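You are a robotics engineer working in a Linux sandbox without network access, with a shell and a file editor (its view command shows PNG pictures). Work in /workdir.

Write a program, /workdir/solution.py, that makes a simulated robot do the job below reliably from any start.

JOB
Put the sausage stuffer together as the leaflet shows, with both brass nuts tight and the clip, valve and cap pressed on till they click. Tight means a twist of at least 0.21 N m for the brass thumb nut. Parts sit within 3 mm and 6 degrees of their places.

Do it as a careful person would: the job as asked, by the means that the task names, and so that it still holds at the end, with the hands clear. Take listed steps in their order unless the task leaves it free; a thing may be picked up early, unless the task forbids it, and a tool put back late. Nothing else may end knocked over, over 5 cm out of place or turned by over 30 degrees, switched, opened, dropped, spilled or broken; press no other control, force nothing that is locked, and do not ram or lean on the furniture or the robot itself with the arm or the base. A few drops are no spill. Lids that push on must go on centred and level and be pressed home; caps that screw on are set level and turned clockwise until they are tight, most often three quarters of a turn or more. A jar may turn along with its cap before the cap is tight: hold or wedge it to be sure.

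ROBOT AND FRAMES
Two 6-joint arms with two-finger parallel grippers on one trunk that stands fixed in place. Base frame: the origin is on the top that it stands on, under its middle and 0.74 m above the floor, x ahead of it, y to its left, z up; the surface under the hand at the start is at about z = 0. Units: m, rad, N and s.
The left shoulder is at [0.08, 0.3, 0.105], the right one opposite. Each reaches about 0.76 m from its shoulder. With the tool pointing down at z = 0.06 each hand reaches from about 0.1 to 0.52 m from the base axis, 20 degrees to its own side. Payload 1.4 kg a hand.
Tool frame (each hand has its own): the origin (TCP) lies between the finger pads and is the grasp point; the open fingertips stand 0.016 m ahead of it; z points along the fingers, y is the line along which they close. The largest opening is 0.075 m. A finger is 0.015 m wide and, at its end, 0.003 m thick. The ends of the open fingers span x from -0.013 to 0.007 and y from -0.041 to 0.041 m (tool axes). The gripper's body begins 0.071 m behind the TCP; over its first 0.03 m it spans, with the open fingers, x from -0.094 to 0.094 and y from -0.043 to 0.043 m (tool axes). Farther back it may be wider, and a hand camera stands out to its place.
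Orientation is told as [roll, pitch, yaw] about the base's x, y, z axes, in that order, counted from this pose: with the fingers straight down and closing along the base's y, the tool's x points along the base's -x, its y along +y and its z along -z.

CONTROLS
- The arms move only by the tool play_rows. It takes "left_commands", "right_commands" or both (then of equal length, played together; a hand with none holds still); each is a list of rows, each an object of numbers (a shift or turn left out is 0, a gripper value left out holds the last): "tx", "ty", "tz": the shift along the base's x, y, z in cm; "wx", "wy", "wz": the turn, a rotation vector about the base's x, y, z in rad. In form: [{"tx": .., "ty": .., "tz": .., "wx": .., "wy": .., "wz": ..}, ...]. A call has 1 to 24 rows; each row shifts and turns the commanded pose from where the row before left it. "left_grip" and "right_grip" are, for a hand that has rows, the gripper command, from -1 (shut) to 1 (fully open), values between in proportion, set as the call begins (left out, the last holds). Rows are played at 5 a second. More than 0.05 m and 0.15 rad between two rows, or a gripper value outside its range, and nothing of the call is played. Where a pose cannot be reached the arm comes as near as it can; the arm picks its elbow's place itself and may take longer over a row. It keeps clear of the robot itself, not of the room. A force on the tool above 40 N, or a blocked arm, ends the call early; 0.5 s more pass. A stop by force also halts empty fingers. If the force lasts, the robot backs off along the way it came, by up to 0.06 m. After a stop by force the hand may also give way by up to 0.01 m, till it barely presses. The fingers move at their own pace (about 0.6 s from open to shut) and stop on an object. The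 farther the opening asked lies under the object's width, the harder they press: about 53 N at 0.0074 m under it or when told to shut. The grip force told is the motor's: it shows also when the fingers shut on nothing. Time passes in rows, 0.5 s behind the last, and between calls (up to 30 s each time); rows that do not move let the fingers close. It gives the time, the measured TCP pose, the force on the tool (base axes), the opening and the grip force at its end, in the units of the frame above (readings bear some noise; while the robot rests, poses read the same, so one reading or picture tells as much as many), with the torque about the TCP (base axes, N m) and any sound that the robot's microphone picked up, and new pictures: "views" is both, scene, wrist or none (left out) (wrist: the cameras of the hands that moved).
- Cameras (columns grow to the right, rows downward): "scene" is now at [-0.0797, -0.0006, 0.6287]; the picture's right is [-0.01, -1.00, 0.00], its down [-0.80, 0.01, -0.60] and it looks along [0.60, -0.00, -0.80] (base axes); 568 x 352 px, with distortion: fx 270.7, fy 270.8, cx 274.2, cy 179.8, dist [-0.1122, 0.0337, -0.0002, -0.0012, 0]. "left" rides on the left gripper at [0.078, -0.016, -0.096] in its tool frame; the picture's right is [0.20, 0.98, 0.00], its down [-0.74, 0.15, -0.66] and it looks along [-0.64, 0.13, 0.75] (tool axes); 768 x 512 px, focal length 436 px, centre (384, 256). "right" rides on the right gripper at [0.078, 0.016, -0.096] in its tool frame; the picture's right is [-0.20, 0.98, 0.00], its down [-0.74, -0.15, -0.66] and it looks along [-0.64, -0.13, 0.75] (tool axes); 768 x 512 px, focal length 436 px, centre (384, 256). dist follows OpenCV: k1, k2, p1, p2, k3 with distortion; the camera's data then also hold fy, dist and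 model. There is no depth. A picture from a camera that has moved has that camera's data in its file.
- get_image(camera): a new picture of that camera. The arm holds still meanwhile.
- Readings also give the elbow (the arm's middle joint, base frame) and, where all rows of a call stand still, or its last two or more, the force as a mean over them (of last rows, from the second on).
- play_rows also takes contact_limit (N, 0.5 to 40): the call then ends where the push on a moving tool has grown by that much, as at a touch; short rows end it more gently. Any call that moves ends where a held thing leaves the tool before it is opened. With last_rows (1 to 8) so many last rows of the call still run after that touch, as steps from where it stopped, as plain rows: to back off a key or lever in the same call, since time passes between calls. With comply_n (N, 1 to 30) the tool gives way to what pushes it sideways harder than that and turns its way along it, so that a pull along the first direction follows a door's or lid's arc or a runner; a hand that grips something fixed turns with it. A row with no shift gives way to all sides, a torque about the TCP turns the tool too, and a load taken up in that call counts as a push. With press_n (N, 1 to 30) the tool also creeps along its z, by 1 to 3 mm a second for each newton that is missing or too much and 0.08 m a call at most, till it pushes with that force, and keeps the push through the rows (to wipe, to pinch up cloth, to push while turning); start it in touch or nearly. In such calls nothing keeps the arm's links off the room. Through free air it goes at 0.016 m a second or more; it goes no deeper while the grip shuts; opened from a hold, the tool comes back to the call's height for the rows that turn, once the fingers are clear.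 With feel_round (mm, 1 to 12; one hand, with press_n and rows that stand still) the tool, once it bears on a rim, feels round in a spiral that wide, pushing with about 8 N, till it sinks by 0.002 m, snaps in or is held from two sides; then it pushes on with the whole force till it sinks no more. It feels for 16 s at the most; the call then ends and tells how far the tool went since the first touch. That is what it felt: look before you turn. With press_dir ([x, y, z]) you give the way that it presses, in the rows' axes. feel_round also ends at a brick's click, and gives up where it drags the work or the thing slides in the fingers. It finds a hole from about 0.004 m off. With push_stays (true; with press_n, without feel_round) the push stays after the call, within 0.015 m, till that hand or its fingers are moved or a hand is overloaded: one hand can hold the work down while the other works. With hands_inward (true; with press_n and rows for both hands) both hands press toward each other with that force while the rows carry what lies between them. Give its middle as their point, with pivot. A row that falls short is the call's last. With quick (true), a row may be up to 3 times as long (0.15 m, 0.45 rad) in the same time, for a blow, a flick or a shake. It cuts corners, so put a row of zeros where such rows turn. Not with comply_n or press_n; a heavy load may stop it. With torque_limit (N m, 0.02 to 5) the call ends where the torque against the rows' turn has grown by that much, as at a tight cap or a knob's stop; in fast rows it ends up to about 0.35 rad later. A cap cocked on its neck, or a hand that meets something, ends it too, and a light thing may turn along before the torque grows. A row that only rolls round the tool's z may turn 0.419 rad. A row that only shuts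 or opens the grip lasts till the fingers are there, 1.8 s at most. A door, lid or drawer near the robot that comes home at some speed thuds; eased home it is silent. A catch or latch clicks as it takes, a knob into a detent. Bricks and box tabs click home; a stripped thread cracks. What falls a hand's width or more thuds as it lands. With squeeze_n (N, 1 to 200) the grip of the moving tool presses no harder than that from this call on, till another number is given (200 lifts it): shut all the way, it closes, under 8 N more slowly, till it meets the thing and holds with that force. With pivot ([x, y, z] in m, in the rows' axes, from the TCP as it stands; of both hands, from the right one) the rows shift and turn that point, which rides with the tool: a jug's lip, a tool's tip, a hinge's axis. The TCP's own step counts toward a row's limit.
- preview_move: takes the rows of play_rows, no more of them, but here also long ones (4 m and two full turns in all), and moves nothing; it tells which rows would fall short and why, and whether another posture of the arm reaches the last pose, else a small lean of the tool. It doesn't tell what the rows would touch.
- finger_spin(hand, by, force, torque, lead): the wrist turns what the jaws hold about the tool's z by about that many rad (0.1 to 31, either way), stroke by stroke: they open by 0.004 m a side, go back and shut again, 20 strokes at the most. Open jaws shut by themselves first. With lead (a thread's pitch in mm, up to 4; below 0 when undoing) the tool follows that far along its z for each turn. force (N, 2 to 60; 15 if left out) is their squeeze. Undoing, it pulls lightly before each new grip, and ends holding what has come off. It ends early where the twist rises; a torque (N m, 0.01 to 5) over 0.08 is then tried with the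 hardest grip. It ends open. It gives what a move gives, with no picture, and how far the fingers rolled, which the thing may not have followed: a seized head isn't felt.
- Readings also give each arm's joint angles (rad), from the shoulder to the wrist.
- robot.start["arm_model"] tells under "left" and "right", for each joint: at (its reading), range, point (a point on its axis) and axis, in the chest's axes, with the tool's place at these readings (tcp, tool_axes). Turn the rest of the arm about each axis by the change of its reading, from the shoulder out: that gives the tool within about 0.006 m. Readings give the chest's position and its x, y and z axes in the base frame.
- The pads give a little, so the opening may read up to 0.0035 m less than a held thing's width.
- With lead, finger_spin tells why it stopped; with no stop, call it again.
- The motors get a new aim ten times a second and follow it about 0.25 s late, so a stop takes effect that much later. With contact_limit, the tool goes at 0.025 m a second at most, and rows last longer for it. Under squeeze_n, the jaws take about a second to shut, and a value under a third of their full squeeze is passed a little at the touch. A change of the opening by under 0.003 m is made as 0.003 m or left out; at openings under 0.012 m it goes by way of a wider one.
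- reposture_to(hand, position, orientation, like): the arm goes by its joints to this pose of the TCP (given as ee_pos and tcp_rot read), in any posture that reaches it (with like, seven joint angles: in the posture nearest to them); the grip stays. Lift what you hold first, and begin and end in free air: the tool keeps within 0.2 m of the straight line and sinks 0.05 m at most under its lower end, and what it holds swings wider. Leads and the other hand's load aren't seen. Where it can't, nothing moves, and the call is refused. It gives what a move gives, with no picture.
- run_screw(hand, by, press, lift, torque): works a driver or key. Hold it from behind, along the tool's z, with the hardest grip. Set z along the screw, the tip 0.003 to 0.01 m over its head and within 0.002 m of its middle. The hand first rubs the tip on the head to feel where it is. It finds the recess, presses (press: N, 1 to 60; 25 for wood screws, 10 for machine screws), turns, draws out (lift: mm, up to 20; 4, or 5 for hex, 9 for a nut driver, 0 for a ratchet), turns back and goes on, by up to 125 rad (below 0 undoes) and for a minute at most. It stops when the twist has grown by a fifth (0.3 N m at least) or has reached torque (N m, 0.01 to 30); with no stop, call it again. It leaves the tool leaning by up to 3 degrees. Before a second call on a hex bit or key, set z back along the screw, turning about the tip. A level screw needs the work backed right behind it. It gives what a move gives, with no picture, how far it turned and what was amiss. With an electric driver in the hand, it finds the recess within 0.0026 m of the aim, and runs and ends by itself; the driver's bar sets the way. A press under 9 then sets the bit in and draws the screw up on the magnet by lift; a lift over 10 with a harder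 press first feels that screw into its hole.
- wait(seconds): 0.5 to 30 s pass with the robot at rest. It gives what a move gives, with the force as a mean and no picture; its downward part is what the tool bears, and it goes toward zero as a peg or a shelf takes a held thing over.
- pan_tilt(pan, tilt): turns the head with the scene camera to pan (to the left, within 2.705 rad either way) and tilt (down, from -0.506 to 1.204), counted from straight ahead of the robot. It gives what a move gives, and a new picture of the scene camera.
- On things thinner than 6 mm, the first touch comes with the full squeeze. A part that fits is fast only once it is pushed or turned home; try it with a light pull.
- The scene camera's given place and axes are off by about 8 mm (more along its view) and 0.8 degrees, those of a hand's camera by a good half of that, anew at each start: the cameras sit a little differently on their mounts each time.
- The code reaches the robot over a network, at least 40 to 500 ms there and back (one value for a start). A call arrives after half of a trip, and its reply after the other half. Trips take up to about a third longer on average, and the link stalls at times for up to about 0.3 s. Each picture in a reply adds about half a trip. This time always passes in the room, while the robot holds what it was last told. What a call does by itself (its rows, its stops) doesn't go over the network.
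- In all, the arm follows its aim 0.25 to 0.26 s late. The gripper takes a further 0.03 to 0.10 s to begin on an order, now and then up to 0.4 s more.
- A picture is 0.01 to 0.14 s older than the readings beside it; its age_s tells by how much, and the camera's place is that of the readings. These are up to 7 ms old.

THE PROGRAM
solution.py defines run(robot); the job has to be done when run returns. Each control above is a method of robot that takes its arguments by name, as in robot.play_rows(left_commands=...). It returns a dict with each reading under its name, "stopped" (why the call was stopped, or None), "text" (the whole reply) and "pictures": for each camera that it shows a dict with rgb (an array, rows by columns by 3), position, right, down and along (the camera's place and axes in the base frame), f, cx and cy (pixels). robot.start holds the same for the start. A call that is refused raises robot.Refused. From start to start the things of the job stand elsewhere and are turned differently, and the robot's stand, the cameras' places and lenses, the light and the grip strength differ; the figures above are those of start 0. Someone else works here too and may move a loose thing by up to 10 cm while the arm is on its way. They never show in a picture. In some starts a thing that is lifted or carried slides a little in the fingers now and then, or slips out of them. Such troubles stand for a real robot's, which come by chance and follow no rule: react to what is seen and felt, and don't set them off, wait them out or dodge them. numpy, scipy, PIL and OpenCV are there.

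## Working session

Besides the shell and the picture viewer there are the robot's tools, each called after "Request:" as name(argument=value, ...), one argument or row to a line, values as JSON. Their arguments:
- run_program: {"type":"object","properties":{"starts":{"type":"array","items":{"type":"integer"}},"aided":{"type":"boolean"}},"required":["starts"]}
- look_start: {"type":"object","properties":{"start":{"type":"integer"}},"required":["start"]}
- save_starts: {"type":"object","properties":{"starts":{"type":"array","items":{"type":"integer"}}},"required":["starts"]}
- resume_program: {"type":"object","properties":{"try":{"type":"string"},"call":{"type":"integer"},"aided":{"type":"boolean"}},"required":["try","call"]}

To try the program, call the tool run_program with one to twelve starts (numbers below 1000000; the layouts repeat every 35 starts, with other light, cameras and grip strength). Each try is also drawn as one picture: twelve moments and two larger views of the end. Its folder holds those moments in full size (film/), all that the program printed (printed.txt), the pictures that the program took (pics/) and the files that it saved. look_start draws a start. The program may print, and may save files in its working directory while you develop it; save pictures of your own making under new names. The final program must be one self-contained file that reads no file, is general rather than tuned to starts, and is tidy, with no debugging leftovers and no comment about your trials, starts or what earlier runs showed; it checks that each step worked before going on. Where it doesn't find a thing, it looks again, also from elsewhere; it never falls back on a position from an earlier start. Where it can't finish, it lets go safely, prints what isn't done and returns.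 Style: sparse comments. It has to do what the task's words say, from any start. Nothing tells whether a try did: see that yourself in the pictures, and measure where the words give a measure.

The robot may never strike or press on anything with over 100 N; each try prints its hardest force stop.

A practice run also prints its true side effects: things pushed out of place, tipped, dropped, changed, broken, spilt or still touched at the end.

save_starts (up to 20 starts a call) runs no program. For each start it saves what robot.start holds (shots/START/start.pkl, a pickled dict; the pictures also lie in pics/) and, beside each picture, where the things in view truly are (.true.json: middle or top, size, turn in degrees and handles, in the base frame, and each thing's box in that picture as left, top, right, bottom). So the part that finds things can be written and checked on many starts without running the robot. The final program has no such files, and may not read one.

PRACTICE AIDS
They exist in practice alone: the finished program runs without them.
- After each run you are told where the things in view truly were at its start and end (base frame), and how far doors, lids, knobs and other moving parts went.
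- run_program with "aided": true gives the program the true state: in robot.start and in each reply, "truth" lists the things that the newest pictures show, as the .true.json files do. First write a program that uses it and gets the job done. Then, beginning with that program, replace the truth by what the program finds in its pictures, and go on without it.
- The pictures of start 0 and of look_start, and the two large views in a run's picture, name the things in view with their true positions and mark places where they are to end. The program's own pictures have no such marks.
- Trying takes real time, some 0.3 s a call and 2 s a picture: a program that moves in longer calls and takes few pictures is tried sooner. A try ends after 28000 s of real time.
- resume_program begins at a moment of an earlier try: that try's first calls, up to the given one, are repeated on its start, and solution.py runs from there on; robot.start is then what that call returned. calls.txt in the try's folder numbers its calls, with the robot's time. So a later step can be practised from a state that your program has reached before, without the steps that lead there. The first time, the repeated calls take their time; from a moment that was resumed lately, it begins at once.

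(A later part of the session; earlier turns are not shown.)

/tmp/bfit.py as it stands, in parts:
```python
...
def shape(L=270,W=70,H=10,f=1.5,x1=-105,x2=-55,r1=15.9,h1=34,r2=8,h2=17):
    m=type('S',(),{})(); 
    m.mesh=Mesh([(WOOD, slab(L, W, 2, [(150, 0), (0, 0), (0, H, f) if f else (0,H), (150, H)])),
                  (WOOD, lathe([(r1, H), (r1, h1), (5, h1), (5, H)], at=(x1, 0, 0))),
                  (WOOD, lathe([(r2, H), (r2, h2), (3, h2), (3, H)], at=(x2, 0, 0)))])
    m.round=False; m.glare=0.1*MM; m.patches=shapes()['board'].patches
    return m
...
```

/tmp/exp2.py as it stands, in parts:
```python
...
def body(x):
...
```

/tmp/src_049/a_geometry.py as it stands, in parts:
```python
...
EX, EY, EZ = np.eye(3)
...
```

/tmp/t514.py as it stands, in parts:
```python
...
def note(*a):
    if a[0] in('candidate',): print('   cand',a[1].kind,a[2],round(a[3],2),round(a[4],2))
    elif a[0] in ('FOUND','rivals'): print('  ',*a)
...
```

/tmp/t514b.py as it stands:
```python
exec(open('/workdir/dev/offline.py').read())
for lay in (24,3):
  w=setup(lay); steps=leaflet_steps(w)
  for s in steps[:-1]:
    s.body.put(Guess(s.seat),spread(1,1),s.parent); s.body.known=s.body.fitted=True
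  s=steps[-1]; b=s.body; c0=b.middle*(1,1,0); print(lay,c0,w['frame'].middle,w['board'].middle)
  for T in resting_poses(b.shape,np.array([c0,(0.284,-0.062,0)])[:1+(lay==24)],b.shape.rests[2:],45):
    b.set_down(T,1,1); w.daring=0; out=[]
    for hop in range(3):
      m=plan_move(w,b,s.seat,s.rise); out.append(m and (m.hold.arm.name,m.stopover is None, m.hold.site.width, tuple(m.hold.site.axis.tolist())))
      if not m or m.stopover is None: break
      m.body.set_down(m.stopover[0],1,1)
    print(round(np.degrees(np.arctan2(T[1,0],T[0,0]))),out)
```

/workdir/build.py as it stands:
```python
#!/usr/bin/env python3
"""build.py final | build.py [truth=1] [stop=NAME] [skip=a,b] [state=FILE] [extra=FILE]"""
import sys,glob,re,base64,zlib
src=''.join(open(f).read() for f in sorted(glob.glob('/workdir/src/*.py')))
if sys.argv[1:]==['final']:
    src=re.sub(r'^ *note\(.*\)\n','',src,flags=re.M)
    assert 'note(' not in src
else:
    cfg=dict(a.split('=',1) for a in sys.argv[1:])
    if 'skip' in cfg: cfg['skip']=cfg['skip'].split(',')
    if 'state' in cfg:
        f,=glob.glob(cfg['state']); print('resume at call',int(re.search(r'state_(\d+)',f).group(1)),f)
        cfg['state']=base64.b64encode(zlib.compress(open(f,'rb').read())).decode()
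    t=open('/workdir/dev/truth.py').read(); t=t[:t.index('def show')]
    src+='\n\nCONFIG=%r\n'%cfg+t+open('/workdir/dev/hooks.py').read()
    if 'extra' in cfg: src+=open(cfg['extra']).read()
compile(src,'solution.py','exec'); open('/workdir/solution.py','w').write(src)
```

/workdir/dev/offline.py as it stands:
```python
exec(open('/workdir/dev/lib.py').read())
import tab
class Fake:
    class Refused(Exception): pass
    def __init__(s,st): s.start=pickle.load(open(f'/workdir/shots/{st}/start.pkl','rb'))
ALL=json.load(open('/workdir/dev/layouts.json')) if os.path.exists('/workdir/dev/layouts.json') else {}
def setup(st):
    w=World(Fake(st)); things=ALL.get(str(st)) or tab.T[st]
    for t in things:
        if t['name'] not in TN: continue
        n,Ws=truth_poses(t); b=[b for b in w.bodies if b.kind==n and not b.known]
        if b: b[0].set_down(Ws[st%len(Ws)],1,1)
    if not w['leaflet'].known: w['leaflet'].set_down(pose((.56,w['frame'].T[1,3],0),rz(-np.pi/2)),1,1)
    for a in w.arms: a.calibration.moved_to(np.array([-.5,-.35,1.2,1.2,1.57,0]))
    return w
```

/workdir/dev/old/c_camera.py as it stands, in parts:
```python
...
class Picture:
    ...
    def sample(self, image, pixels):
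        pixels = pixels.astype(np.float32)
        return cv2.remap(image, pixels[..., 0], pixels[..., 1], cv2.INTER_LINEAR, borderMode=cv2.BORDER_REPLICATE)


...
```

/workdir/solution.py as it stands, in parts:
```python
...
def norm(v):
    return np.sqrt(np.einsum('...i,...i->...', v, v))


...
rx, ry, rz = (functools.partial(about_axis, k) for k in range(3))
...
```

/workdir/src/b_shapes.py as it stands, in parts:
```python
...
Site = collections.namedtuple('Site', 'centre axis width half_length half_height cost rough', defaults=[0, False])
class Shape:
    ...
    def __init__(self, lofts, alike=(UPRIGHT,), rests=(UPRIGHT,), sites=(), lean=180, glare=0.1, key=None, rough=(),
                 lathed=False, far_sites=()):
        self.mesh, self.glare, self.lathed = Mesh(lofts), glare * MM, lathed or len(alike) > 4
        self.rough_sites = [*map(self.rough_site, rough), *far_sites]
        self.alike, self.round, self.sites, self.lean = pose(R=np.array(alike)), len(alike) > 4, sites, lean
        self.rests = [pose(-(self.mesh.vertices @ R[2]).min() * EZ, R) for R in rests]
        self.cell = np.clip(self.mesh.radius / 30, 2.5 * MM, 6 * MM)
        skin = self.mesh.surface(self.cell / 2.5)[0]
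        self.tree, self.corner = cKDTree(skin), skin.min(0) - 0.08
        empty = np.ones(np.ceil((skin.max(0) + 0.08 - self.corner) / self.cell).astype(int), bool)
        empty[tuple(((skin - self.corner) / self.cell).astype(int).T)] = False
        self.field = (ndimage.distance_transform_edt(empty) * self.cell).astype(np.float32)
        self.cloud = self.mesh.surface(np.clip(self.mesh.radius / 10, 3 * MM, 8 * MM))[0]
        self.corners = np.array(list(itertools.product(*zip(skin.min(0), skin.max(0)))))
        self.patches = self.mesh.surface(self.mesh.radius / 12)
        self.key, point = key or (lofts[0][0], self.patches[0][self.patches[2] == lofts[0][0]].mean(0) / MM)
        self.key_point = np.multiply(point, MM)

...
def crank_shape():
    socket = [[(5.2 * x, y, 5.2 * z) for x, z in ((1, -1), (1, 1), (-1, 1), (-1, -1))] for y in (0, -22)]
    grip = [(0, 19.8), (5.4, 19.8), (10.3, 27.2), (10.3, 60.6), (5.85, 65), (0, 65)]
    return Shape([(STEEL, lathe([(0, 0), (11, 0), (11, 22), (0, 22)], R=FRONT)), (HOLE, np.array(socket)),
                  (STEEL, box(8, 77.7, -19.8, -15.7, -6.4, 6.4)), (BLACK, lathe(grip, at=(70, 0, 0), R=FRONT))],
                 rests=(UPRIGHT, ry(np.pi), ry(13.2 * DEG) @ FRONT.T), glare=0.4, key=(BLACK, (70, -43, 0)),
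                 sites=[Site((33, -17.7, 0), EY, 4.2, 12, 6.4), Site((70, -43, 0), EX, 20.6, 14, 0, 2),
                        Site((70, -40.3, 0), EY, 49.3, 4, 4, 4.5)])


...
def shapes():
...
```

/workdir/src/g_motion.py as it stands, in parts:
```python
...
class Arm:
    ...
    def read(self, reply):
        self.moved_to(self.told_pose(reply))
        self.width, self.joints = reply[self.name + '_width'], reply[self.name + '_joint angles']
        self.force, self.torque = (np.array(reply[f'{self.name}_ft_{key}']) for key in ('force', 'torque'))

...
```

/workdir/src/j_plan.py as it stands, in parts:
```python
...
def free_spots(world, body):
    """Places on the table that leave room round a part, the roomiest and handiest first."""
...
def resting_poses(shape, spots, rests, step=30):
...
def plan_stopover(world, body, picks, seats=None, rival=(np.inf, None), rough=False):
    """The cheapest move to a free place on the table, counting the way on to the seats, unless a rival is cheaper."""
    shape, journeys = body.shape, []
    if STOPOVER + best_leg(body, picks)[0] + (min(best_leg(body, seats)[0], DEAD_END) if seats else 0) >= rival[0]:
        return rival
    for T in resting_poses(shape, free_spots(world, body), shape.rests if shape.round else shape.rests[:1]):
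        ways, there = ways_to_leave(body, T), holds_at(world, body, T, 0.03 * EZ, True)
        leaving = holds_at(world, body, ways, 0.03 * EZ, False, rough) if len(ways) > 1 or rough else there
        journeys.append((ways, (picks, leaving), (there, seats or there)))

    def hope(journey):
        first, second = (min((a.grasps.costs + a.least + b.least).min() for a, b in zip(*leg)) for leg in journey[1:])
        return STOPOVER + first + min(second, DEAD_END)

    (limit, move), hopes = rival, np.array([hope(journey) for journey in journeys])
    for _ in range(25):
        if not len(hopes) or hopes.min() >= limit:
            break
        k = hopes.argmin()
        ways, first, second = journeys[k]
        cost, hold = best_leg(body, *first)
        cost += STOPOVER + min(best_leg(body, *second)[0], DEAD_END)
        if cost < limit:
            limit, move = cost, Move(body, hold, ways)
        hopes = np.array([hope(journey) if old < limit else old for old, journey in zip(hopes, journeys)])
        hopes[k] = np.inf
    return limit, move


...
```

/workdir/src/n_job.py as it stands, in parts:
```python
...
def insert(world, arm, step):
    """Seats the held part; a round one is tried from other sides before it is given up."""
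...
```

```bash
cd /workdir; python3 - <<'E'
import sys; sys.path.insert(0,'dev'); from sub import *
sub('b_shapes.py',
"""                        Site((70, -40.3, 0), EY, 49.3, 4, 4, 4.5)])""",
"""                        Site((70, -40.3, 0), EY, 49.3, 4, 4, 4.5)],
                 far_sites=[Site((70, -48, 0), axis, 20.6, 10, 0, 5) for axis in (EX, EZ)])""")
s=open('src/b_shapes.py').read().replace('far_sites','spare_sites'); open('src/b_shapes.py','w').write(s)
sub('j_plan.py',
"""    for T in resting_poses(shape, free_spots(world, body), shape.rests if shape.round else shape.rests[:1]):""",
"""    rests = shape.rests if shape.round or rough and body.kind == 'crank' else shape.rests[:1]
    for T in resting_poses(shape, free_spots(world, body), rests):""")
E
time python3 /tmp/t514b.py
```

```text
24 [ 0.23 -0.25  0.  ] [0.34 0.14 0.09] [0.   0.   0.02]
0 [('right', True, 20.6, (1.0, 0.0, 0.0))]
45 [('right', True, 20.6, (1.0, 0.0, 0.0))]
90 [('right', True, 20.6, (1.0, 0.0, 0.0))]
135 [('right', False, 20.6, (0.0, 0.0, 1.0)), ('right', True, 20.6, (1.0, 0.0, 0.0))]
180 [('right', False, 20.6, (1.0, 0.0, 0.0)), ('right', True, 20.6, (1.0, 0.0, 0.0))]
-135 [('right', True, 20.6, (1.0, 0.0, 0.0))]
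-90 [('right', True, 20.6, (1.0, 0.0, 0.0))]
-45 [('right', True, 20.6, (1.0, 0.0, 0.0))]
0 [('right', False, 20.6, (0.0, 0.0, 1.0)), ('right', True, 20.6, (1.0, 0.0, 0.0))]
45 [('right', False, 20.6, (0.0, 0.0, 1.0)), ('right', True, 20.6, (1.0, 0.0, 0.0))]
90 [('right', True, 20.6, (1.0, 0.0, 0.0))]
135 [('right', True, 20.6, (1.0, 0.0, 0.0))]
180 [('right', True, 20.6, (1.0, 0.0, 0.0))]
-135 [('right', True, 20.6, (1.0, 0.0, 0.0))]
-90 [('right', True, 20.6, (1.0, 0.0, 0.0))]
-45 [('right', False, 20.6, (0.0, 0.0, 1.0)), ('right', True, 20.6, (1.0, 0.0, 0.0))]
3 [ 0.32 -0.11  0.  ] [0.41 0.06 0.09] [ 0.43 -0.22  0.02]
0 [('right', False, 20.6, (0.0, 0.0, 1.0)), ('right', True, 20.6, (1.0, 0.0, 0.0))]
45 [('right', False, 20.6, (0.0, 0.0, 1.0)), ('right', True, 20.6, (1.0, 0.0, 0.0))]
90 [('left', True, 20.6, (1.0, 0.0, 0.0))]
135 [('left', True, 20.6, (1.0, 0.0, 0.0))]
180 [('right', True, 20.6, (1.0, 0.0, 0.0))]
-135 [('right', True, 20.6, (1.0, 0.0, 0.0))]
-90 [('right', True, 20.6, (1.0, 0.0, 0.0))]
-45 [('right', False, 20.6, (0.0, 0.0, 1.0)), ('right', True, 20.6, (1.0, 0.0, 0.0))]
real	0m31.897s
user	0m31.744s
sys	0m0.168s
```

```bash
cd /workdir; (timeout 100 python3 dev/feas.py 22 24 3 > /tmp/f1.txt 2>&1 &) ; timeout 100 python3 dev/feas.py 0 13 18; sleep 2; cat /tmp/f1.txt; ./build.py final; python3 dev/undef.py; awk 'length>120' solution.py; diff /tmp/solution_049.py solution.py; python3 -c "
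import random; random.seed(7); ls=random.sample([k for k in range(35) if k not in (22,24,28)],8)+[22,24]; print(sorted(595+k for k in ls))"
```

```text
0 pan:R10 barr:L30 horn:L10>:L10(1.1) clip:L10 pist:L30 valv:R80>:R70(25s) yoke:L30 nut:R40 nut:L30 rod:L50 cap:L40 cran:R50 45s
22 pan:L10 barr:L40>:L30(10s) horn:L40 clip:L0>:L40 pist:L20 valv:rod-L30>:R50>:R80(37s) yoke:L0>:L30 nut:L30 nut:L30 rod:L80 cap:L40 cran:L30 59s
24 pan:L10 barr:L30 horn:L40 clip:L30(1.9) pist:L30>:L20 valv:R80 yoke:R0>:L30 nut:L50 nut:R40 rod:L40 cap:R70 cran:R0>:R40 22s
undefined set()
once ['__matmul__', '__getitem__'] []
262c262
<                  lathed=False):
---
>                  lathed=False, spare_sites=()):
264c264
<         self.rough_sites = [self.rough_site(axis) for axis in rough]
---
>         self.rough_sites = [*map(self.rough_site, rough), *spare_sites]
319c319,321
<                  lean=40, glare=0.4, key=(MEAT, (0, 0, 95)))
---
>                  spare_sites=[Site(R @ (38.4, 0, z), R @ EX, 2.2, 1, 95 - z, z - 82)
>                             for R in rz(np.arange(0, 360, 7.5) * DEG) for z in (88, 90)],
>                  lean=70, glare=0.4, key=(MEAT, (0, 0, 95)))
357c359
<                  rests=(UPRIGHT, ry(np.pi)), glare=0.4, key=(BLACK, (70, -43, 0)),
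---
>                  rests=(UPRIGHT, ry(np.pi), ry(13.2 * DEG) @ FRONT.T), glare=0.4, key=(BLACK, (70, -43, 0)),
359c361,362
<                         Site((70, -40.3, 0), EY, 49.3, 4, 4, 4.5)])
---
>                         Site((70, -40.3, 0), EY, 49.3, 4, 4, 4.5)],
>                  spare_sites=[Site((70, -48, 0), axis, 20.6, 10, 0, 5) for axis in (EX, EZ)])
1069a1073,1076
> class Unfound(Trouble):
>     pass
> 
> 
1845c1852
< APPROACH, NEAR = 0.075, 0.028
---
> APPROACH, NEAR, REARMOST = 0.075, 0.028, -0.03
1952a1960
>     cost[(tools @ arm.camera.local)[:, 0, 3] < REARMOST] = np.inf
2140c2148,2149
<     for T in resting_poses(shape, free_spots(world, body), shape.rests if shape.round else shape.rests[:1]):
---
>     rests = shape.rests if shape.round or rough and body.kind == 'crank' else shape.rests[:1]
>     for T in resting_poses(shape, free_spots(world, body), rests):
2816c2825
< ATTEMPTS = 20
---
> ATTEMPTS, SEARCHES = 20, 4
3000c3009
<             raise Trouble(f'the {body.kind} is nowhere to be seen')
---
>             raise Unfound(f'the {body.kind} is nowhere to be seen')
3023c3032
<     setback = None
---
>     setback, searches = None, 0
3030c3039,3041
<             setback = trouble
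---
>             setback, searches = trouble, searches + isinstance(trouble, Unfound)
>             if searches == SEARCHES:
>                 break
[596, 597, 599, 607, 612, 615, 617, 619, 628, 629]
```

```bash
cd /workdir; python3 - <<'E'
import sys; sys.path.insert(0,'dev'); from sub import *
sub('b_shapes.py',"\n                            for R in rz(np.arange(0, 360, 7.5)","\n                              for R in rz(np.arange(0, 360, 7.5)",
"""        self.rough_sites = [*map""","""        # Rough and spare sites only serve to take the part to a better place on the table
        self.rough_sites = [*map""")
E
./build.py final; python3 dev/undef.py; awk 'length>120' solution.py; grep -c "note(" solution.py; python3 -c "
import solution; print(solution.shapes().keys())"; rm -rf __pycache__; df -h /workdir | tail -1
```

```text
undefined set()
once ['__getitem__', '__matmul__'] []
0
dict_keys(['frame', 'barrel', 'horn', 'clip', 'piston', 'yoke', 'crank', 'rod', 'board', 'leaflet', 'pan', 'valve', 'nut', 'cap'])
/dev/vda        252G   17G   65G  21% /
```

Request:
run_program(
  starts=[596,597,599,607,612,615,617,619,628,629],
)

```text
start 596: the program ran to its end; ended at 2473 s after 1336 calls; force stops 0; side effects: none; picture: runs/050_start596/film.png
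truly, at the start (base frame, m): stuffer frame middle [0.414, 0.062, 0.086], turned -85.0 degrees; drip pan middle [0.587, 0.326, 0.007], turned 42.0 degrees; filled barrel middle [0.466, 0.231, 0.048], turned -95.0 degrees; stuffing horn middle [0.263, 0.274, 0.012], turned -125.0 degrees; piston middle [0.164, 0.119, 0.018], turned -39.0 degrees; gear yoke middle [0.196, -0.159, 0.023], turned 34.0 degrees; toothed rod middle [0.438, -0.12, 0.075], turned -90.0 degrees; crank middle [0.281, -0.315, 0.01], turned -68.0 degrees; horn clip middle [0.433, 0.352, 0.009], turned -28.0 degrees; air valve middle [0.351, -0.122, 0.007], turned 109.0 degrees; brass thumb nut middle [0.544, -0.247, 0.009], turned 35.0 degrees; brass thumb nut middle [0.389, -0.255, 0.012], turned 126.0 degrees; rod cap middle [0.357, -0.329, 0.011], turned 79.0 degrees; parts board middle [0.438, -0.225, 0.017], turned -90.0 degrees; drying arm middle [0.398, -0.497, 0.019], turned -90.0 degrees; drying arm middle [0.438, -0.497, 0.019], turned -90.0 degrees
truly, at the end (base frame, m): stuffer frame middle [0.414, 0.062, 0.086], turned -85.0 degrees; drip pan middle [0.345, 0.055, 0.022], turned -85.0 degrees; filled barrel middle [0.452, 0.066, 0.063], turned -83.0 degrees; stuffing horn middle [0.372, 0.057, 0.037], turned -83.0 degrees; piston middle [0.459, 0.067, 0.106], turned -82.0 degrees; gear yoke middle [0.436, 0.064, 0.168], turned -85.0 degrees; toothed rod middle [0.459, 0.067, 0.165], turned -99.0 degrees; crank middle [0.387, 0.009, 0.17], turned -85.0 degrees; horn clip middle [0.411, 0.061, 0.056], turned -84.0 degrees; brass thumb nut middle [0.452, 0.136, 0.164], turned 53.0 degrees; brass thumb nut middle [0.465, -0.003, 0.164], turned 39.0 degrees; rod cap middle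 [0.459, 0.067, 0.23], turned 80.0 degrees; drying arm middle [0.278, -0.497, 0.019], turned -90.0 degrees; drying arm middle [0.318, -0.497, 0.019], turned -90.0 degrees; drying arm middle [0.358, -0.497, 0.019], turned -90.0 degrees; broccoli rabe bundle middle [0.323, 0.555, 0.026], turned -20.0 degrees

start 597: the program ran to its end; ended at 1939 s after 1156 calls; force stops 0; side effects: none; picture: runs/050_start597/film.png
truly, at the start (base frame, m): stuffer frame middle [0.373, 0.139, 0.086], turned -90.0 degrees; drip pan middle [0.193, 0.186, 0.007], turned 72.0 degrees; filled barrel middle [0.35, 0.322, 0.048], turned -86.0 degrees; stuffing horn middle [0.183, 0.357, 0.012], turned -106.0 degrees; piston middle [0.435, 0.456, 0.018], turned 3.0 degrees; gear yoke middle [0.235, -0.037, 0.023], turned -166.0 degrees; toothed rod middle [0.438, -0.02, 0.075], turned -90.0 degrees; crank middle [0.335, -0.241, 0.01], turned -12.0 degrees; horn clip middle [0.148, 0.466, 0.009], turned -54.0 degrees; air valve middle [0.512, -0.229, 0.007], turned -81.0 degrees; brass thumb nut middle [0.377, -0.022, 0.009], turned -69.0 degrees; brass thumb nut middle [0.345, -0.138, 0.009], turned -150.0 degrees; rod cap middle [0.639, -0.167, 0.011], turned 132.0 degrees; drying arm middle [0.398, -0.397, 0.019], turned -90.0 degrees; drying arm middle [0.438, -0.397, 0.019], turned -90.0 degrees; drying arm middle [0.358, -0.397, 0.019], turned -90.0 degrees
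truly, at the end (base frame, m): stuffer frame middle [0.373, 0.139, 0.086], turned -90.0 degrees; drip pan middle [0.302, 0.139, 0.022], turned 90.0 degrees; filled barrel middle [0.412, 0.14, 0.063], turned -90.0 degrees; stuffing horn middle [0.33, 0.139, 0.037], turned -90.0 degrees; piston middle [0.418, 0.139, 0.106], turned -87.0 degrees; gear yoke middle [0.395, 0.139, 0.168], turned -90.0 degrees; toothed rod middle [0.418, 0.139, 0.165], turned -89.0 degrees; crank middle [0.342, 0.088, 0.17], turned -89.0 degrees; horn clip middle [0.37, 0.14, 0.056], turned -90.0 degrees; air valve middle [0.419, 0.115, 0.111], turned 26.0 degrees; brass thumb nut middle [0.418, 0.069, 0.164], turned -61.0 degrees; brass thumb nut middle [0.417, 0.209, 0.164], turned -116.0 degrees; rod cap middle [0.418, 0.139, 0.23], turned 144.0 degrees; drying arm middle [0.278, -0.397, 0.019], turned -90.0 degrees; drying arm middle [0.318, -0.397, 0.019], turned -90.0 degrees; drying arm middle [0.358, -0.397, 0.019], turned -90.0 degrees

start 599: the program ran to its end; ended at 2364 s after 1149 calls; force stops 0; side effects: none; picture: runs/050_start599/film.png
truly, at the start (base frame, m): stuffer frame middle [0.392, -0.001, 0.086], turned -94.0 degrees; drip pan middle [0.15, 0.009, 0.007], turned 165.0 degrees; filled barrel middle [0.289, 0.162, 0.048], turned -76.0 degrees; stuffing horn middle [0.294, 0.276, 0.012], turned -83.0 degrees; piston middle [0.457, 0.228, 0.018], turned -133.0 degrees; gear yoke middle [0.221, -0.245, 0.023], turned 11.0 degrees; toothed rod middle [0.478, -0.172, 0.075], turned -93.0 degrees; crank middle [0.234, -0.389, 0.01], turned -52.0 degrees; horn clip middle [0.342, 0.364, 0.009], turned -17.0 degrees; air valve middle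 [0.237, -0.014, 0.007], turned -128.0 degrees; brass thumb nut middle [0.389, -0.192, 0.009], turned -144.0 degrees; brass thumb nut middle [0.435, -0.328, 0.019], turned -169.0 degrees; rod cap middle [0.389, -0.136, 0.011], turned 74.0 degrees; parts board middle [0.472, -0.277, 0.017], turned -93.0 degrees; broccoli rabe bundle middle [0.393, 0.505, 0.026], turned 50.0 degrees; drying arm middle [0.398, -0.547, 0.019], turned -90.0 degrees
truly, at the end (base frame, m): stuffer frame middle [0.392, -0.001, 0.086], turned -94.0 degrees; drip pan middle [0.322, 0.004, 0.022], turned 85.0 degrees; filled barrel middle [0.429, -0.004, 0.063], turned -95.0 degrees; stuffing horn middle [0.348, 0.003, 0.037], turned -95.0 degrees; piston middle [0.436, -0.004, 0.106], turned -93.0 degrees; gear yoke middle [0.414, -0.001, 0.167], turned -94.0 degrees; toothed rod middle [0.436, -0.003, 0.165], turned -66.0 degrees; crank middle [0.356, -0.048, 0.17], turned -94.0 degrees; horn clip middle [0.388, 0.0, 0.056], turned -95.0 degrees; air valve middle [0.435, -0.028, 0.112], turned -168.0 degrees; brass thumb nut middle [0.442, 0.066, 0.164], turned -147.0 degrees; brass thumb nut middle [0.432, -0.074, 0.164], turned -146.0 degrees; rod cap middle [0.436, -0.003, 0.23], turned 39.0 degrees; broccoli rabe bundle middle [0.253, 0.505, 0.026], turned -90.0 degrees; broccoli rabe bundle middle [0.323, 0.505, 0.026], turned -20.0 degrees; drying arm middle [0.278, -0.547, 0.019], turned -90.0 degrees

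start 607: the program ran to its end; ended at 1956 s after 1172 calls; force stops 0; side effects: none; picture: runs/050_start607/film.png
truly, at the start (base frame, m): stuffer frame middle [0.345, 0.057, 0.086], turned -89.0 degrees; drip pan middle [0.388, 0.44, 0.007], turned -89.0 degrees; filled barrel middle [0.425, 0.221, 0.048], turned -92.0 degrees; stuffing horn middle [0.271, 0.289, 0.012], turned -89.0 degrees; piston middle [0.481, 0.39, 0.018], turned -8.0 degrees; gear yoke middle [0.286, -0.17, 0.023], turned -19.0 degrees; toothed rod middle [0.444, -0.099, 0.075], turned -83.0 degrees; crank middle [0.207, -0.305, 0.01], turned 164.0 degrees; horn clip middle [0.315, 0.374, 0.009], turned 25.0 degrees; air valve middle [0.377, -0.269, 0.007], turned -173.0 degrees; brass thumb nut middle [0.322, -0.311, 0.009], turned 77.0 degrees; brass thumb nut middle [0.451, -0.192, 0.019], turned -19.0 degrees; rod cap middle [0.491, -0.253, 0.021], turned 58.0 degrees; parts board middle [0.457, -0.203, 0.017], turned -83.0 degrees; drying arm middle [0.398, -0.497, 0.019], turned -90.0 degrees; drying arm middle [0.438, -0.497, 0.019], turned -90.0 degrees
truly, at the end (base frame, m): stuffer frame middle [0.345, 0.057, 0.086], turned -89.0 degrees; drip pan middle [0.275, 0.056, 0.022], turned 91.0 degrees; filled barrel middle [0.384, 0.058, 0.063], turned -90.0 degrees; stuffing horn middle [0.302, 0.057, 0.037], turned -90.0 degrees; piston middle [0.39, 0.058, 0.106], turned -89.0 degrees; gear yoke middle [0.368, 0.058, 0.168], turned -89.0 degrees; toothed rod middle [0.39, 0.058, 0.165], turned -164.0 degrees; crank middle [0.315, 0.006, 0.17], turned -89.0 degrees; horn clip middle [0.342, 0.057, 0.056], turned 90.0 degrees; air valve middle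 [0.391, 0.034, 0.111], turned -165.0 degrees; brass thumb nut middle [0.391, -0.012, 0.164], turned 107.0 degrees; brass thumb nut middle [0.388, 0.128, 0.164], turned -2.0 degrees; rod cap middle [0.39, 0.059, 0.23], turned 49.0 degrees; drying arm middle [0.278, -0.497, 0.019], turned -90.0 degrees; drying arm middle [0.318, -0.497, 0.019], turned -90.0 degrees; drying arm middle [0.358, -0.497, 0.019], turned -90.0 degrees

start 612: the program ran to its end; ended at 2155 s after 1191 calls; force stops 0; side effects: none; picture: runs/050_start612/film.png
truly, at the start (base frame, m): stuffer frame middle [0.392, 0.025, 0.086], turned -91.0 degrees; filled barrel middle [0.29, 0.216, 0.048], turned 41.0 degrees; stuffing horn middle [0.275, 0.345, 0.012], turned -86.0 degrees; piston middle [0.438, 0.285, 0.018], turned -61.0 degrees; gear yoke middle [0.181, -0.12, 0.023], turned 108.0 degrees; toothed rod middle [0.438, -0.12, 0.075], turned -90.0 degrees; crank middle [0.231, -0.289, 0.01], turned -142.0 degrees; horn clip middle [0.166, 0.269, 0.009], turned -178.0 degrees; air valve middle [0.51, -0.278, 0.007], turned -67.0 degrees; brass thumb nut middle [0.498, -0.18, 0.009], turned -1.0 degrees; brass thumb nut middle [0.336, -0.244, 0.009], turned 135.0 degrees; rod cap middle [0.346, -0.149, 0.011], turned 31.0 degrees; parts board middle [0.438, -0.225, 0.017], turned -90.0 degrees; drying arm middle [0.398, -0.497, 0.019], turned -90.0 degrees; drying arm middle [0.438, -0.497, 0.019], turned -90.0 degrees; drying arm middle [0.358, -0.497, 0.019], turned -90.0 degrees
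truly, at the end (base frame, m): stuffer frame middle [0.392, 0.025, 0.086], turned -91.0 degrees; drip pan middle [0.321, 0.027, 0.022], turned -91.0 degrees; filled barrel middle [0.43, 0.023, 0.063], turned -91.0 degrees; stuffing horn middle [0.349, 0.024, 0.037], turned -90.0 degrees; piston middle [0.437, 0.024, 0.106], turned -89.0 degrees; gear yoke middle [0.414, 0.025, 0.167], turned -91.0 degrees; toothed rod middle [0.436, 0.024, 0.165], turned -110.0 degrees; crank middle [0.359, -0.024, 0.17], turned -91.0 degrees; horn clip middle [0.389, 0.024, 0.056], turned 89.0 degrees; air valve middle [0.437, -0.001, 0.111], turned -139.0 degrees; brass thumb nut middle [0.438, 0.094, 0.164], turned -29.0 degrees; brass thumb nut middle [0.435, -0.046, 0.164], turned -121.0 degrees; rod cap middle [0.436, 0.024, 0.23], turned 60.0 degrees; drying arm middle [0.278, -0.497, 0.019], turned -90.0 degrees; drying arm middle [0.318, -0.497, 0.019], turned -90.0 degrees; drying arm middle [0.358, -0.497, 0.019], turned -90.0 degrees

start 615: the program ran to its end; ended at 2193 s after 1225 calls; force stops 0; side effects: none; picture: runs/050_start615/film.png
truly, at the start (base frame, m): stuffer frame middle [0.359, 0.041, 0.086], turned -90.0 degrees; drip pan middle [0.179, 0.371, 0.007], turned -172.0 degrees; filled barrel middle [0.418, 0.229, 0.048], turned -166.0 degrees; stuffing horn middle [0.168, 0.232, 0.012], turned -127.0 degrees; piston middle [0.461, 0.389, 0.018], turned -101.0 degrees; gear yoke middle [0.246, -0.187, 0.023], turned 3.0 degrees; toothed rod middle [0.455, -0.104, 0.075], turned -93.0 degrees; crank middle [0.223, -0.329, 0.01], turned -74.0 degrees; horn clip middle [0.192, 0.101, 0.009], turned 104.0 degrees; air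 valve middle [0.518, -0.393, 0.007], turned -59.0 degrees; brass thumb nut middle [0.503, -0.083, 0.013], turned 103.0 degrees; brass thumb nut middle [0.378, -0.344, 0.009], turned 32.0 degrees; rod cap middle [0.265, -0.102, 0.011], turned -163.0 degrees; parts board middle [0.45, -0.209, 0.017], turned -93.0 degrees; drying arm middle [0.398, -0.497, 0.019], turned -90.0 degrees; drying arm middle [0.438, -0.497, 0.019], turned -90.0 degrees
truly, at the end (base frame, m): stuffer frame middle [0.359, 0.041, 0.086], turned -90.0 degrees; drip pan middle [0.29, 0.042, 0.022], turned 90.0 degrees; filled barrel middle [0.398, 0.04, 0.063], turned -93.0 degrees; stuffing horn middle [0.316, 0.043, 0.037], turned -92.0 degrees; piston middle [0.404, 0.04, 0.106], turned -89.0 degrees; gear yoke middle [0.381, 0.041, 0.168], turned -90.0 degrees; toothed rod middle [0.404, 0.04, 0.165], turned -18.0 degrees; crank middle [0.327, -0.01, 0.17], turned -90.0 degrees; horn clip middle [0.356, 0.042, 0.056], turned 87.0 degrees; air valve middle [0.405, 0.015, 0.111], turned -151.0 degrees; brass thumb nut middle [0.405, 0.11, 0.164], turned 131.0 degrees; brass thumb nut middle [0.404, -0.03, 0.164], turned 39.0 degrees; rod cap middle [0.404, 0.04, 0.23], turned -162.0 degrees; drying arm middle [0.278, -0.497, 0.019], turned -90.0 degrees; drying arm middle [0.318, -0.497, 0.019], turned -90.0 degrees; drying arm middle [0.358, -0.497, 0.019], turned -90.0 degrees

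start 617: the program ran to its end; ended at 2351 s after 1323 calls; force stops 0; side effects: none; picture: runs/050_start617/film.png
truly, at the start (base frame, m): stuffer frame middle [0.413, 0.257, 0.086], turned -93.0 degrees; drip pan middle [0.454, 0.53, 0.007], turned -45.0 degrees; filled barrel middle [0.566, 0.562, 0.048], turned -171.0 degrees; stuffing horn middle [0.328, 0.402, 0.012], turned -72.0 degrees; piston middle [0.137, 0.491, 0.018], turned 178.0 degrees; gear yoke middle [0.172, 0.113, 0.023], turned -15.0 degrees; toothed rod middle [0.438, 0.08, 0.075], turned -90.0 degrees; crank middle [0.179, -0.06, 0.01], turned -175.0 degrees; horn clip middle [0.241, 0.299, 0.009], turned -66.0 degrees; air valve middle [0.465, 0.129, 0.007], turned 42.0 degrees; brass thumb nut middle [0.338, 0.002, 0.009], turned -145.0 degrees; brass thumb nut middle [0.302, -0.124, 0.009], turned -28.0 degrees; rod cap middle [0.563, -0.01, 0.011], turned -130.0 degrees; drying arm middle [0.398, -0.297, 0.019], turned -90.0 degrees; drying arm middle [0.438, -0.297, 0.019], turned -90.0 degrees; drying arm middle [0.358, -0.297, 0.019], turned -90.0 degrees
truly, at the end (base frame, m): stuffer frame middle [0.413, 0.258, 0.086], turned -93.0 degrees; drip pan middle [0.342, 0.262, 0.022], turned -93.0 degrees; filled barrel middle [0.452, 0.255, 0.063], turned -92.0 degrees; stuffing horn middle [0.371, 0.259, 0.037], turned -92.0 degrees; piston middle [0.458, 0.255, 0.106], turned -89.0 degrees; gear yoke middle [0.434, 0.257, 0.168], turned -93.0 degrees; toothed rod middle [0.458, 0.255, 0.165], turned -138.0 degrees; crank middle [0.378, 0.209, 0.17], turned -93.0 degrees; horn clip middle [0.411, 0.257, 0.056], turned -94.0 degrees; air valve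 middle [0.459, 0.231, 0.111], turned -160.0 degrees; brass thumb nut middle [0.454, 0.185, 0.164], turned 142.0 degrees; brass thumb nut middle [0.462, 0.325, 0.164], turned -21.0 degrees; rod cap middle [0.458, 0.255, 0.23], turned -103.0 degrees; cross foot middle [0.328, -0.49, 0.015], turned 0.0 degrees; rack beam middle [0.378, -0.423, 0.013], turned -90.0 degrees; drying arm middle [0.318, -0.297, 0.019], turned -90.0 degrees

start 619: the program ran to its end; ended at 2350 s after 1350 calls; force stops 0; side effects: none; picture: runs/050_start619/film.png
truly, at the start (base frame, m): stuffer frame middle [0.338, 0.142, 0.086], turned -93.0 degrees; drip pan middle [0.122, 0.423, 0.007], turned 170.0 degrees; filled barrel middle [0.358, 0.327, 0.048], turned -140.0 degrees; stuffing horn middle [0.232, 0.37, 0.012], turned -115.0 degrees; piston middle [0.567, 0.486, 0.018], turned 84.0 degrees; gear yoke middle [0.279, -0.079, 0.023], turned 52.0 degrees; toothed rod middle [0.438, -0.02, 0.075], turned -90.0 degrees; crank middle [0.232, -0.249, 0.01], turned 71.0 degrees; horn clip middle [0.201, 0.503, 0.009], turned 162.0 degrees; air valve middle [0.489, -0.132, 0.007], turned -10.0 degrees; brass thumb nut middle [0.449, -0.244, 0.019], turned -23.0 degrees; brass thumb nut middle [0.356, -0.228, 0.009], turned -75.0 degrees; rod cap middle [0.532, -0.153, 0.011], turned -76.0 degrees; drying arm middle [0.398, -0.397, 0.019], turned -90.0 degrees; drying arm middle [0.438, -0.397, 0.019], turned -90.0 degrees; drying arm middle [0.358, -0.397, 0.019], turned -90.0 degrees
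truly, at the end (base frame, m): stuffer frame middle [0.338, 0.142, 0.086], turned -93.0 degrees; drip pan middle [0.269, 0.146, 0.022], turned 87.0 degrees; filled barrel middle [0.377, 0.14, 0.063], turned -94.0 degrees; stuffing horn middle [0.295, 0.145, 0.037], turned -93.0 degrees; piston middle [0.384, 0.139, 0.106], turned -90.0 degrees; gear yoke middle [0.361, 0.141, 0.168], turned -93.0 degrees; toothed rod middle [0.384, 0.139, 0.165], turned -101.0 degrees; crank middle [0.305, 0.093, 0.17], turned -93.0 degrees; horn clip middle [0.335, 0.143, 0.056], turned 86.0 degrees; air valve middle [0.384, 0.114, 0.111], turned -156.0 degrees; brass thumb nut middle [0.387, 0.209, 0.164], turned 28.0 degrees; brass thumb nut middle [0.379, 0.069, 0.164], turned -49.0 degrees; rod cap middle [0.384, 0.139, 0.23], turned 149.0 degrees; drying arm middle [0.278, -0.397, 0.019], turned -90.0 degrees; drying arm middle [0.318, -0.397, 0.019], turned -90.0 degrees; drying arm middle [0.358, -0.397, 0.019], turned -90.0 degrees

start 628: the program ran to its end; ended at 2108 s after 1082 calls; force stops 0; side effects: none; picture: runs/050_start628/film.png
truly, at the start (base frame, m): stuffer frame middle [0.387, 0.032, 0.086], turned -89.0 degrees; drip pan middle [0.188, 0.333, 0.007], turned 122.0 degrees; filled barrel middle [0.184, 0.163, 0.048], turned 6.0 degrees; stuffing horn middle [0.3, 0.301, 0.012], turned -84.0 degrees; piston middle [0.418, 0.297, 0.018], turned -13.0 degrees; gear yoke middle [0.168, -0.155, 0.023], turned -160.0 degrees; toothed rod middle [0.438, -0.12, 0.075], turned -90.0 degrees; crank middle [0.305, -0.309, 0.01], turned 161.0 degrees; horn clip middle [0.593, 0.396, 0.009], turned 98.0 degrees; air valve middle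 [0.386, -0.295, 0.007], turned -42.0 degrees; brass thumb nut middle [0.593, -0.169, 0.009], turned -52.0 degrees; brass thumb nut middle [0.315, -0.206, 0.009], turned 50.0 degrees; rod cap middle [0.499, -0.174, 0.011], turned 144.0 degrees; parts board middle [0.438, -0.225, 0.017], turned -90.0 degrees; drying arm middle [0.398, -0.497, 0.019], turned -90.0 degrees; drying arm middle [0.438, -0.497, 0.019], turned -90.0 degrees
truly, at the end (base frame, m): stuffer frame middle [0.387, 0.032, 0.086], turned -89.0 degrees; drip pan middle [0.317, 0.03, 0.022], turned 92.0 degrees; filled barrel middle [0.425, 0.033, 0.063], turned -91.0 degrees; stuffing horn middle [0.344, 0.033, 0.037], turned -90.0 degrees; piston middle [0.432, 0.033, 0.106], turned -88.0 degrees; gear yoke middle [0.408, 0.034, 0.167], turned -89.0 degrees; toothed rod middle [0.431, 0.034, 0.165], turned -120.0 degrees; crank middle [0.356, -0.018, 0.17], turned -89.0 degrees; horn clip middle [0.384, 0.033, 0.056], turned 90.0 degrees; air valve middle [0.433, 0.009, 0.111], turned -161.0 degrees; brass thumb nut middle [0.434, -0.037, 0.164], turned -98.0 degrees; brass thumb nut middle [0.43, 0.103, 0.164], turned 57.0 degrees; rod cap middle [0.432, 0.035, 0.23], turned -169.0 degrees; drying arm middle [0.278, -0.497, 0.019], turned -90.0 degrees; drying arm middle [0.318, -0.497, 0.019], turned -90.0 degrees; drying arm middle [0.358, -0.497, 0.019], turned -90.0 degrees

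start 629: the program ran to its end; ended at 2235 s after 1343 calls; force stops 0; side effects: none; picture: runs/050_start629/film.png
truly, at the start (base frame, m): stuffer frame middle [0.34, 0.174, 0.086], turned -82.0 degrees; drip pan middle [0.29, 0.345, 0.007], turned 81.0 degrees; filled barrel middle [0.443, 0.387, 0.048], turned -112.0 degrees; stuffing horn middle [0.191, 0.369, 0.012], turned -66.0 degrees; gear yoke middle [0.159, -0.039, 0.023], turned 40.0 degrees; toothed rod middle [0.438, -0.02, 0.075], turned -90.0 degrees; crank middle [0.176, -0.233, 0.01], turned 178.0 degrees; horn clip middle [0.477, 0.476, 0.009], turned 174.0 degrees; air valve middle [0.346, 0.032, 0.007], turned 3.0 degrees; brass thumb nut middle [0.542, -0.109, 0.009], turned 98.0 degrees; brass thumb nut middle [0.559, -0.297, 0.009], turned 158.0 degrees; rod cap middle [0.569, -0.245, 0.011], turned -107.0 degrees; drying arm middle [0.398, -0.397, 0.019], turned -90.0 degrees; drying arm middle [0.438, -0.397, 0.019], turned -90.0 degrees; drying arm middle [0.358, -0.397, 0.019], turned -90.0 degrees; dowel rest middle [0.378, -0.397, 0.009], turned -90.0 degrees
truly, at the end (base frame, m): stuffer frame middle [0.34, 0.174, 0.086], turned -82.0 degrees; drip pan middle [0.271, 0.165, 0.022], turned 97.0 degrees; filled barrel middle [0.378, 0.179, 0.063], turned -84.0 degrees; stuffing horn middle [0.298, 0.17, 0.037], turned -83.0 degrees; piston middle [0.385, 0.18, 0.106], turned -81.0 degrees; gear yoke middle [0.361, 0.178, 0.167], turned -82.0 degrees; toothed rod middle [0.384, 0.18, 0.165], turned -142.0 degrees; crank middle [0.315, 0.12, 0.17], turned -82.0 degrees; horn clip middle [0.337, 0.174, 0.056], turned 96.0 degrees; air valve middle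 [0.388, 0.156, 0.111], turned -133.0 degrees; brass thumb nut middle [0.375, 0.249, 0.164], turned 117.0 degrees; brass thumb nut middle [0.394, 0.11, 0.164], turned -151.0 degrees; rod cap middle [0.384, 0.18, 0.23], turned -119.0 degrees; drying arm middle [0.318, -0.397, 0.019], turned -90.0 degrees; drying arm middle [0.278, -0.397, 0.019], turned -90.0 degrees; drying arm middle [0.358, -0.397, 0.019], turned -90.0 degrees
```

```bash
cd /workdir; for d in runs/050_start*; do echo "$d: printed $(wc -c < $d/printed.txt) bytes; same program: $(cmp -s $d/solution.py solution.py && echo yes)"; done; head -3 runs/050_start596/calls.txt; grep -ic "click\|thud\|crack" runs/050_start*/calls.txt | head -3; ls runs/050_start596 runs/050_start596/film
python3 - <<'E'
import numpy as np
# frame, then pan barrel horn clip piston valve yoke nutA nutB rod cap crank  (x,y,z,yaw)
R={596:[(.414,.062,.086,-85),(.345,.055,.022,-85),(.452,.066,.063,-83),(.372,.057,.037,-83),(.411,.061,.056,-84),(.459,.067,.106,-82),None,(.436,.064,.168,-85),(.452,.136,.164,0),(.465,-.003,.164,0),(.459,.067,.165,0),(.459,.067,.23,0),(.387,.009,.17,-85)],
597:[(.373,.139,.086,-90),(.302,.139,.022,90),(.412,.14,.063,-90),(.33,.139,.037,-90),(.37,.14,.056,-90),(.418,.139,.106,-87),(.419,.115,.111,0),(.395,.139,.168,-90),(.417,.209,.164,0),(.418,.069,.164,0),(.418,.139,.165,0),(.418,.139,.23,0),(.342,.088,.17,-89)],
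599:[(.392,-.001,.086,-94),(.322,.004,.022,85),(.429,-.004,.063,-95),(.348,.003,.037,-95),(.388,0,.056,-95),(.436,-.004,.106,-93),(.435,-.028,.112,0),(.414,-.001,.167,-94),(.442,.066,.164,0),(.432,-.074,.164,0),(.436,-.003,.165,0),(.436,-.003,.23,0),(.356,-.048,.17,-94)],
607:[(.345,.057,.086,-89),(.275,.056,.022,91),(.384,.058,.063,-90),(.302,.057,.037,-90),(.342,.057,.056,90),(.39,.058,.106,-89),(.391,.034,.111,0),(.368,.058,.168,-89),(.388,.128,.164,0),(.391,-.012,.164,0),(.39,.058,.165,0),(.39,.059,.23,0),(.315,.006,.17,-89)],
612:[(.392,.025,.086,-91),(.321,.027,.022,-91),(.43,.023,.063,-91),(.349,.024,.037,-90),(.389,.024,.056,89),(.437,.024,.106,-89),(.437,-.001,.111,0),(.414,.025,.167,-91),(.438,.094,.164,0),(.435,-.046,.164,0),(.436,.024,.165,0),(.436,.024,.23,0),(.359,-.024,.17,-91)],
615:[(.359,.041,.086,-90),(.29,.042,.022,90),(.398,.04,.063,-93),(.316,.043,.037,-92),(.356,.042,.056,87),(.404,.04,.106,-89),(.405,.015,.111,0),(.381,.041,.168,-90),(.405,.11,.164,0),(.404,-.03,.164,0),(.404,.04,.165,0),(.404,.04,.23,0),(.327,-.01,.17,-90)],
617:[(.413,.258,.086,-93),(.342,.262,.022,-93),(.452,.255,.063,-92),(.371,.259,.037,-92),(.411,.257,.056,-94),(.458,.255,.106,-89),(.459,.231,.111,0),(.434,.257,.168,-93),(.462,.325,.164,0),(.454,.185,.164,0),(.458,.255,.165,0),(.458,.255,.23,0),(.378,.209,.17,-93)],
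619:[(.338,.142,.086,-93),(.269,.146,.022,87),(.377,.14,.063,-94),(.295,.145,.037,-93),(.335,.143,.056,86),(.384,.139,.106,-90),(.384,.114,.111,0),(.361,.141,.168,-93),(.387,.209,.164,0),(.379,.069,.164,0),(.384,.139,.165,0),(.384,.139,.23,0),(.305,.093,.17,-93)],
628:[(.387,.032,.086,-89),(.317,.03,.022,92),(.425,.033,.063,-91),(.344,.033,.037,-90),(.384,.033,.056,90),(.432,.033,.106,-88),(.433,.009,.111,0),(.408,.034,.167,-89),(.43,.103,.164,0),(.434,-.037,.164,0),(.431,.034,.165,0),(.432,.035,.23,0),(.356,-.018,.17,-89)],
629:[(.34,.174,.086,-82),(.271,.165,.022,97),(.378,.179,.063,-84),(.298,.17,.037,-83),(.337,.174,.056,96),(.385,.18,.106,-81),(.388,.156,.111,0),(.361,.178,.167,-82),(.375,.249,.164,0),(.394,.11,.164,0),(.384,.18,.165,0),(.384,.18,.23,0),(.315,.12,.17,-82)]}
N='pan barrel horn clip piston valve yoke nutA nutB rod cap crank'.split()
L={}
for s,r in R.items():
    f=np.array(r[0]); a=np.radians(f[3]); M=np.array([[np.cos(a),np.sin(a)],[-np.sin(a),np.cos(a)]])
    L[s]=np.array([[np.nan]*4 if p is None else [*(M@(np.array(p[:2])-f[:2])*1000),p[2]*1000,((p[3]-f[3]+90)%180-90)*(p[3]!=0)] for p in r[1:]])
A=np.array(list(L.values())); med=np.nanmedian(A,0)
for k,n in enumerate(N): print(n,med[k,:3].round(1),'worst mm',np.nanmax(np.linalg.norm(A[:,k,:3]-med[k,:3],axis=1)).round(1),'worst deg',np.nanmax(abs(A[:,k,3])))
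E
```

```text
runs/050_start596: printed 0 bytes; same program: yes
runs/050_start597: printed 0 bytes; same program: yes
runs/050_start599: printed 0 bytes; same program: yes
runs/050_start607: printed 0 bytes; same program: yes
runs/050_start612: printed 0 bytes; same program: yes
runs/050_start615: printed 0 bytes; same program: yes
runs/050_start617: printed 0 bytes; same program: yes
runs/050_start619: printed 0 bytes; same program: yes
runs/050_start628: printed 0 bytes; same program: yes
runs/050_start629: printed 0 bytes; same program: yes
1 8.8 s preview_move
2 12.2 s play_rows
3 13.1 s reposture_to
runs/050_start596/calls.txt:0
runs/050_start597/calls.txt:0
runs/050_start599/calls.txt:0
runs/050_start596:
calls.txt
film
film.png
pics
printed.txt
solution.py

runs/050_start596/film:
00_0s.png
01_83s.png
02_225s.png
03_429s.png
04_645s.png
05_811s.png
06_1083s.png
07_1352s.png
08_1620s.png
09_1880s.png
10_2206s.png
11_2473s.png
pan [ -0.3 -70.   22. ] worst mm 1.4 worst deg 1.0
barrel [ 0.1 38.7 63. ] worst mm 1.6 worst deg 3.0
horn [ -0.7 -43.   37. ] worst mm 2.5 worst deg 2.0
clip [-0.6 -3.  56. ] worst mm 2.0 worst deg 3.0
piston [1.00e-01 4.50e+01 1.06e+02] worst mm 1.2 worst deg 4.0
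valve [ 24.5  45.6 111. ] worst mm 2.1 worst deg 0.0
yoke [ -0.3  22.  168. ] worst mm 1.9 worst deg 0.0
nutA [-69.9  44.9 164. ] worst mm 1.4 worst deg 0.0
nutB [ 70.1  44.9 164. ] worst mm 1.0 worst deg 0.0
rod [1.00e-01 4.50e+01 1.65e+02] worst mm 1.6 worst deg 0.0
cap [1.0e-01 4.5e+01 2.3e+02] worst mm 2.3 worst deg 0.0
crank [ 50.5 -31.9 170. ] worst mm 1.6 worst deg 1.0
```

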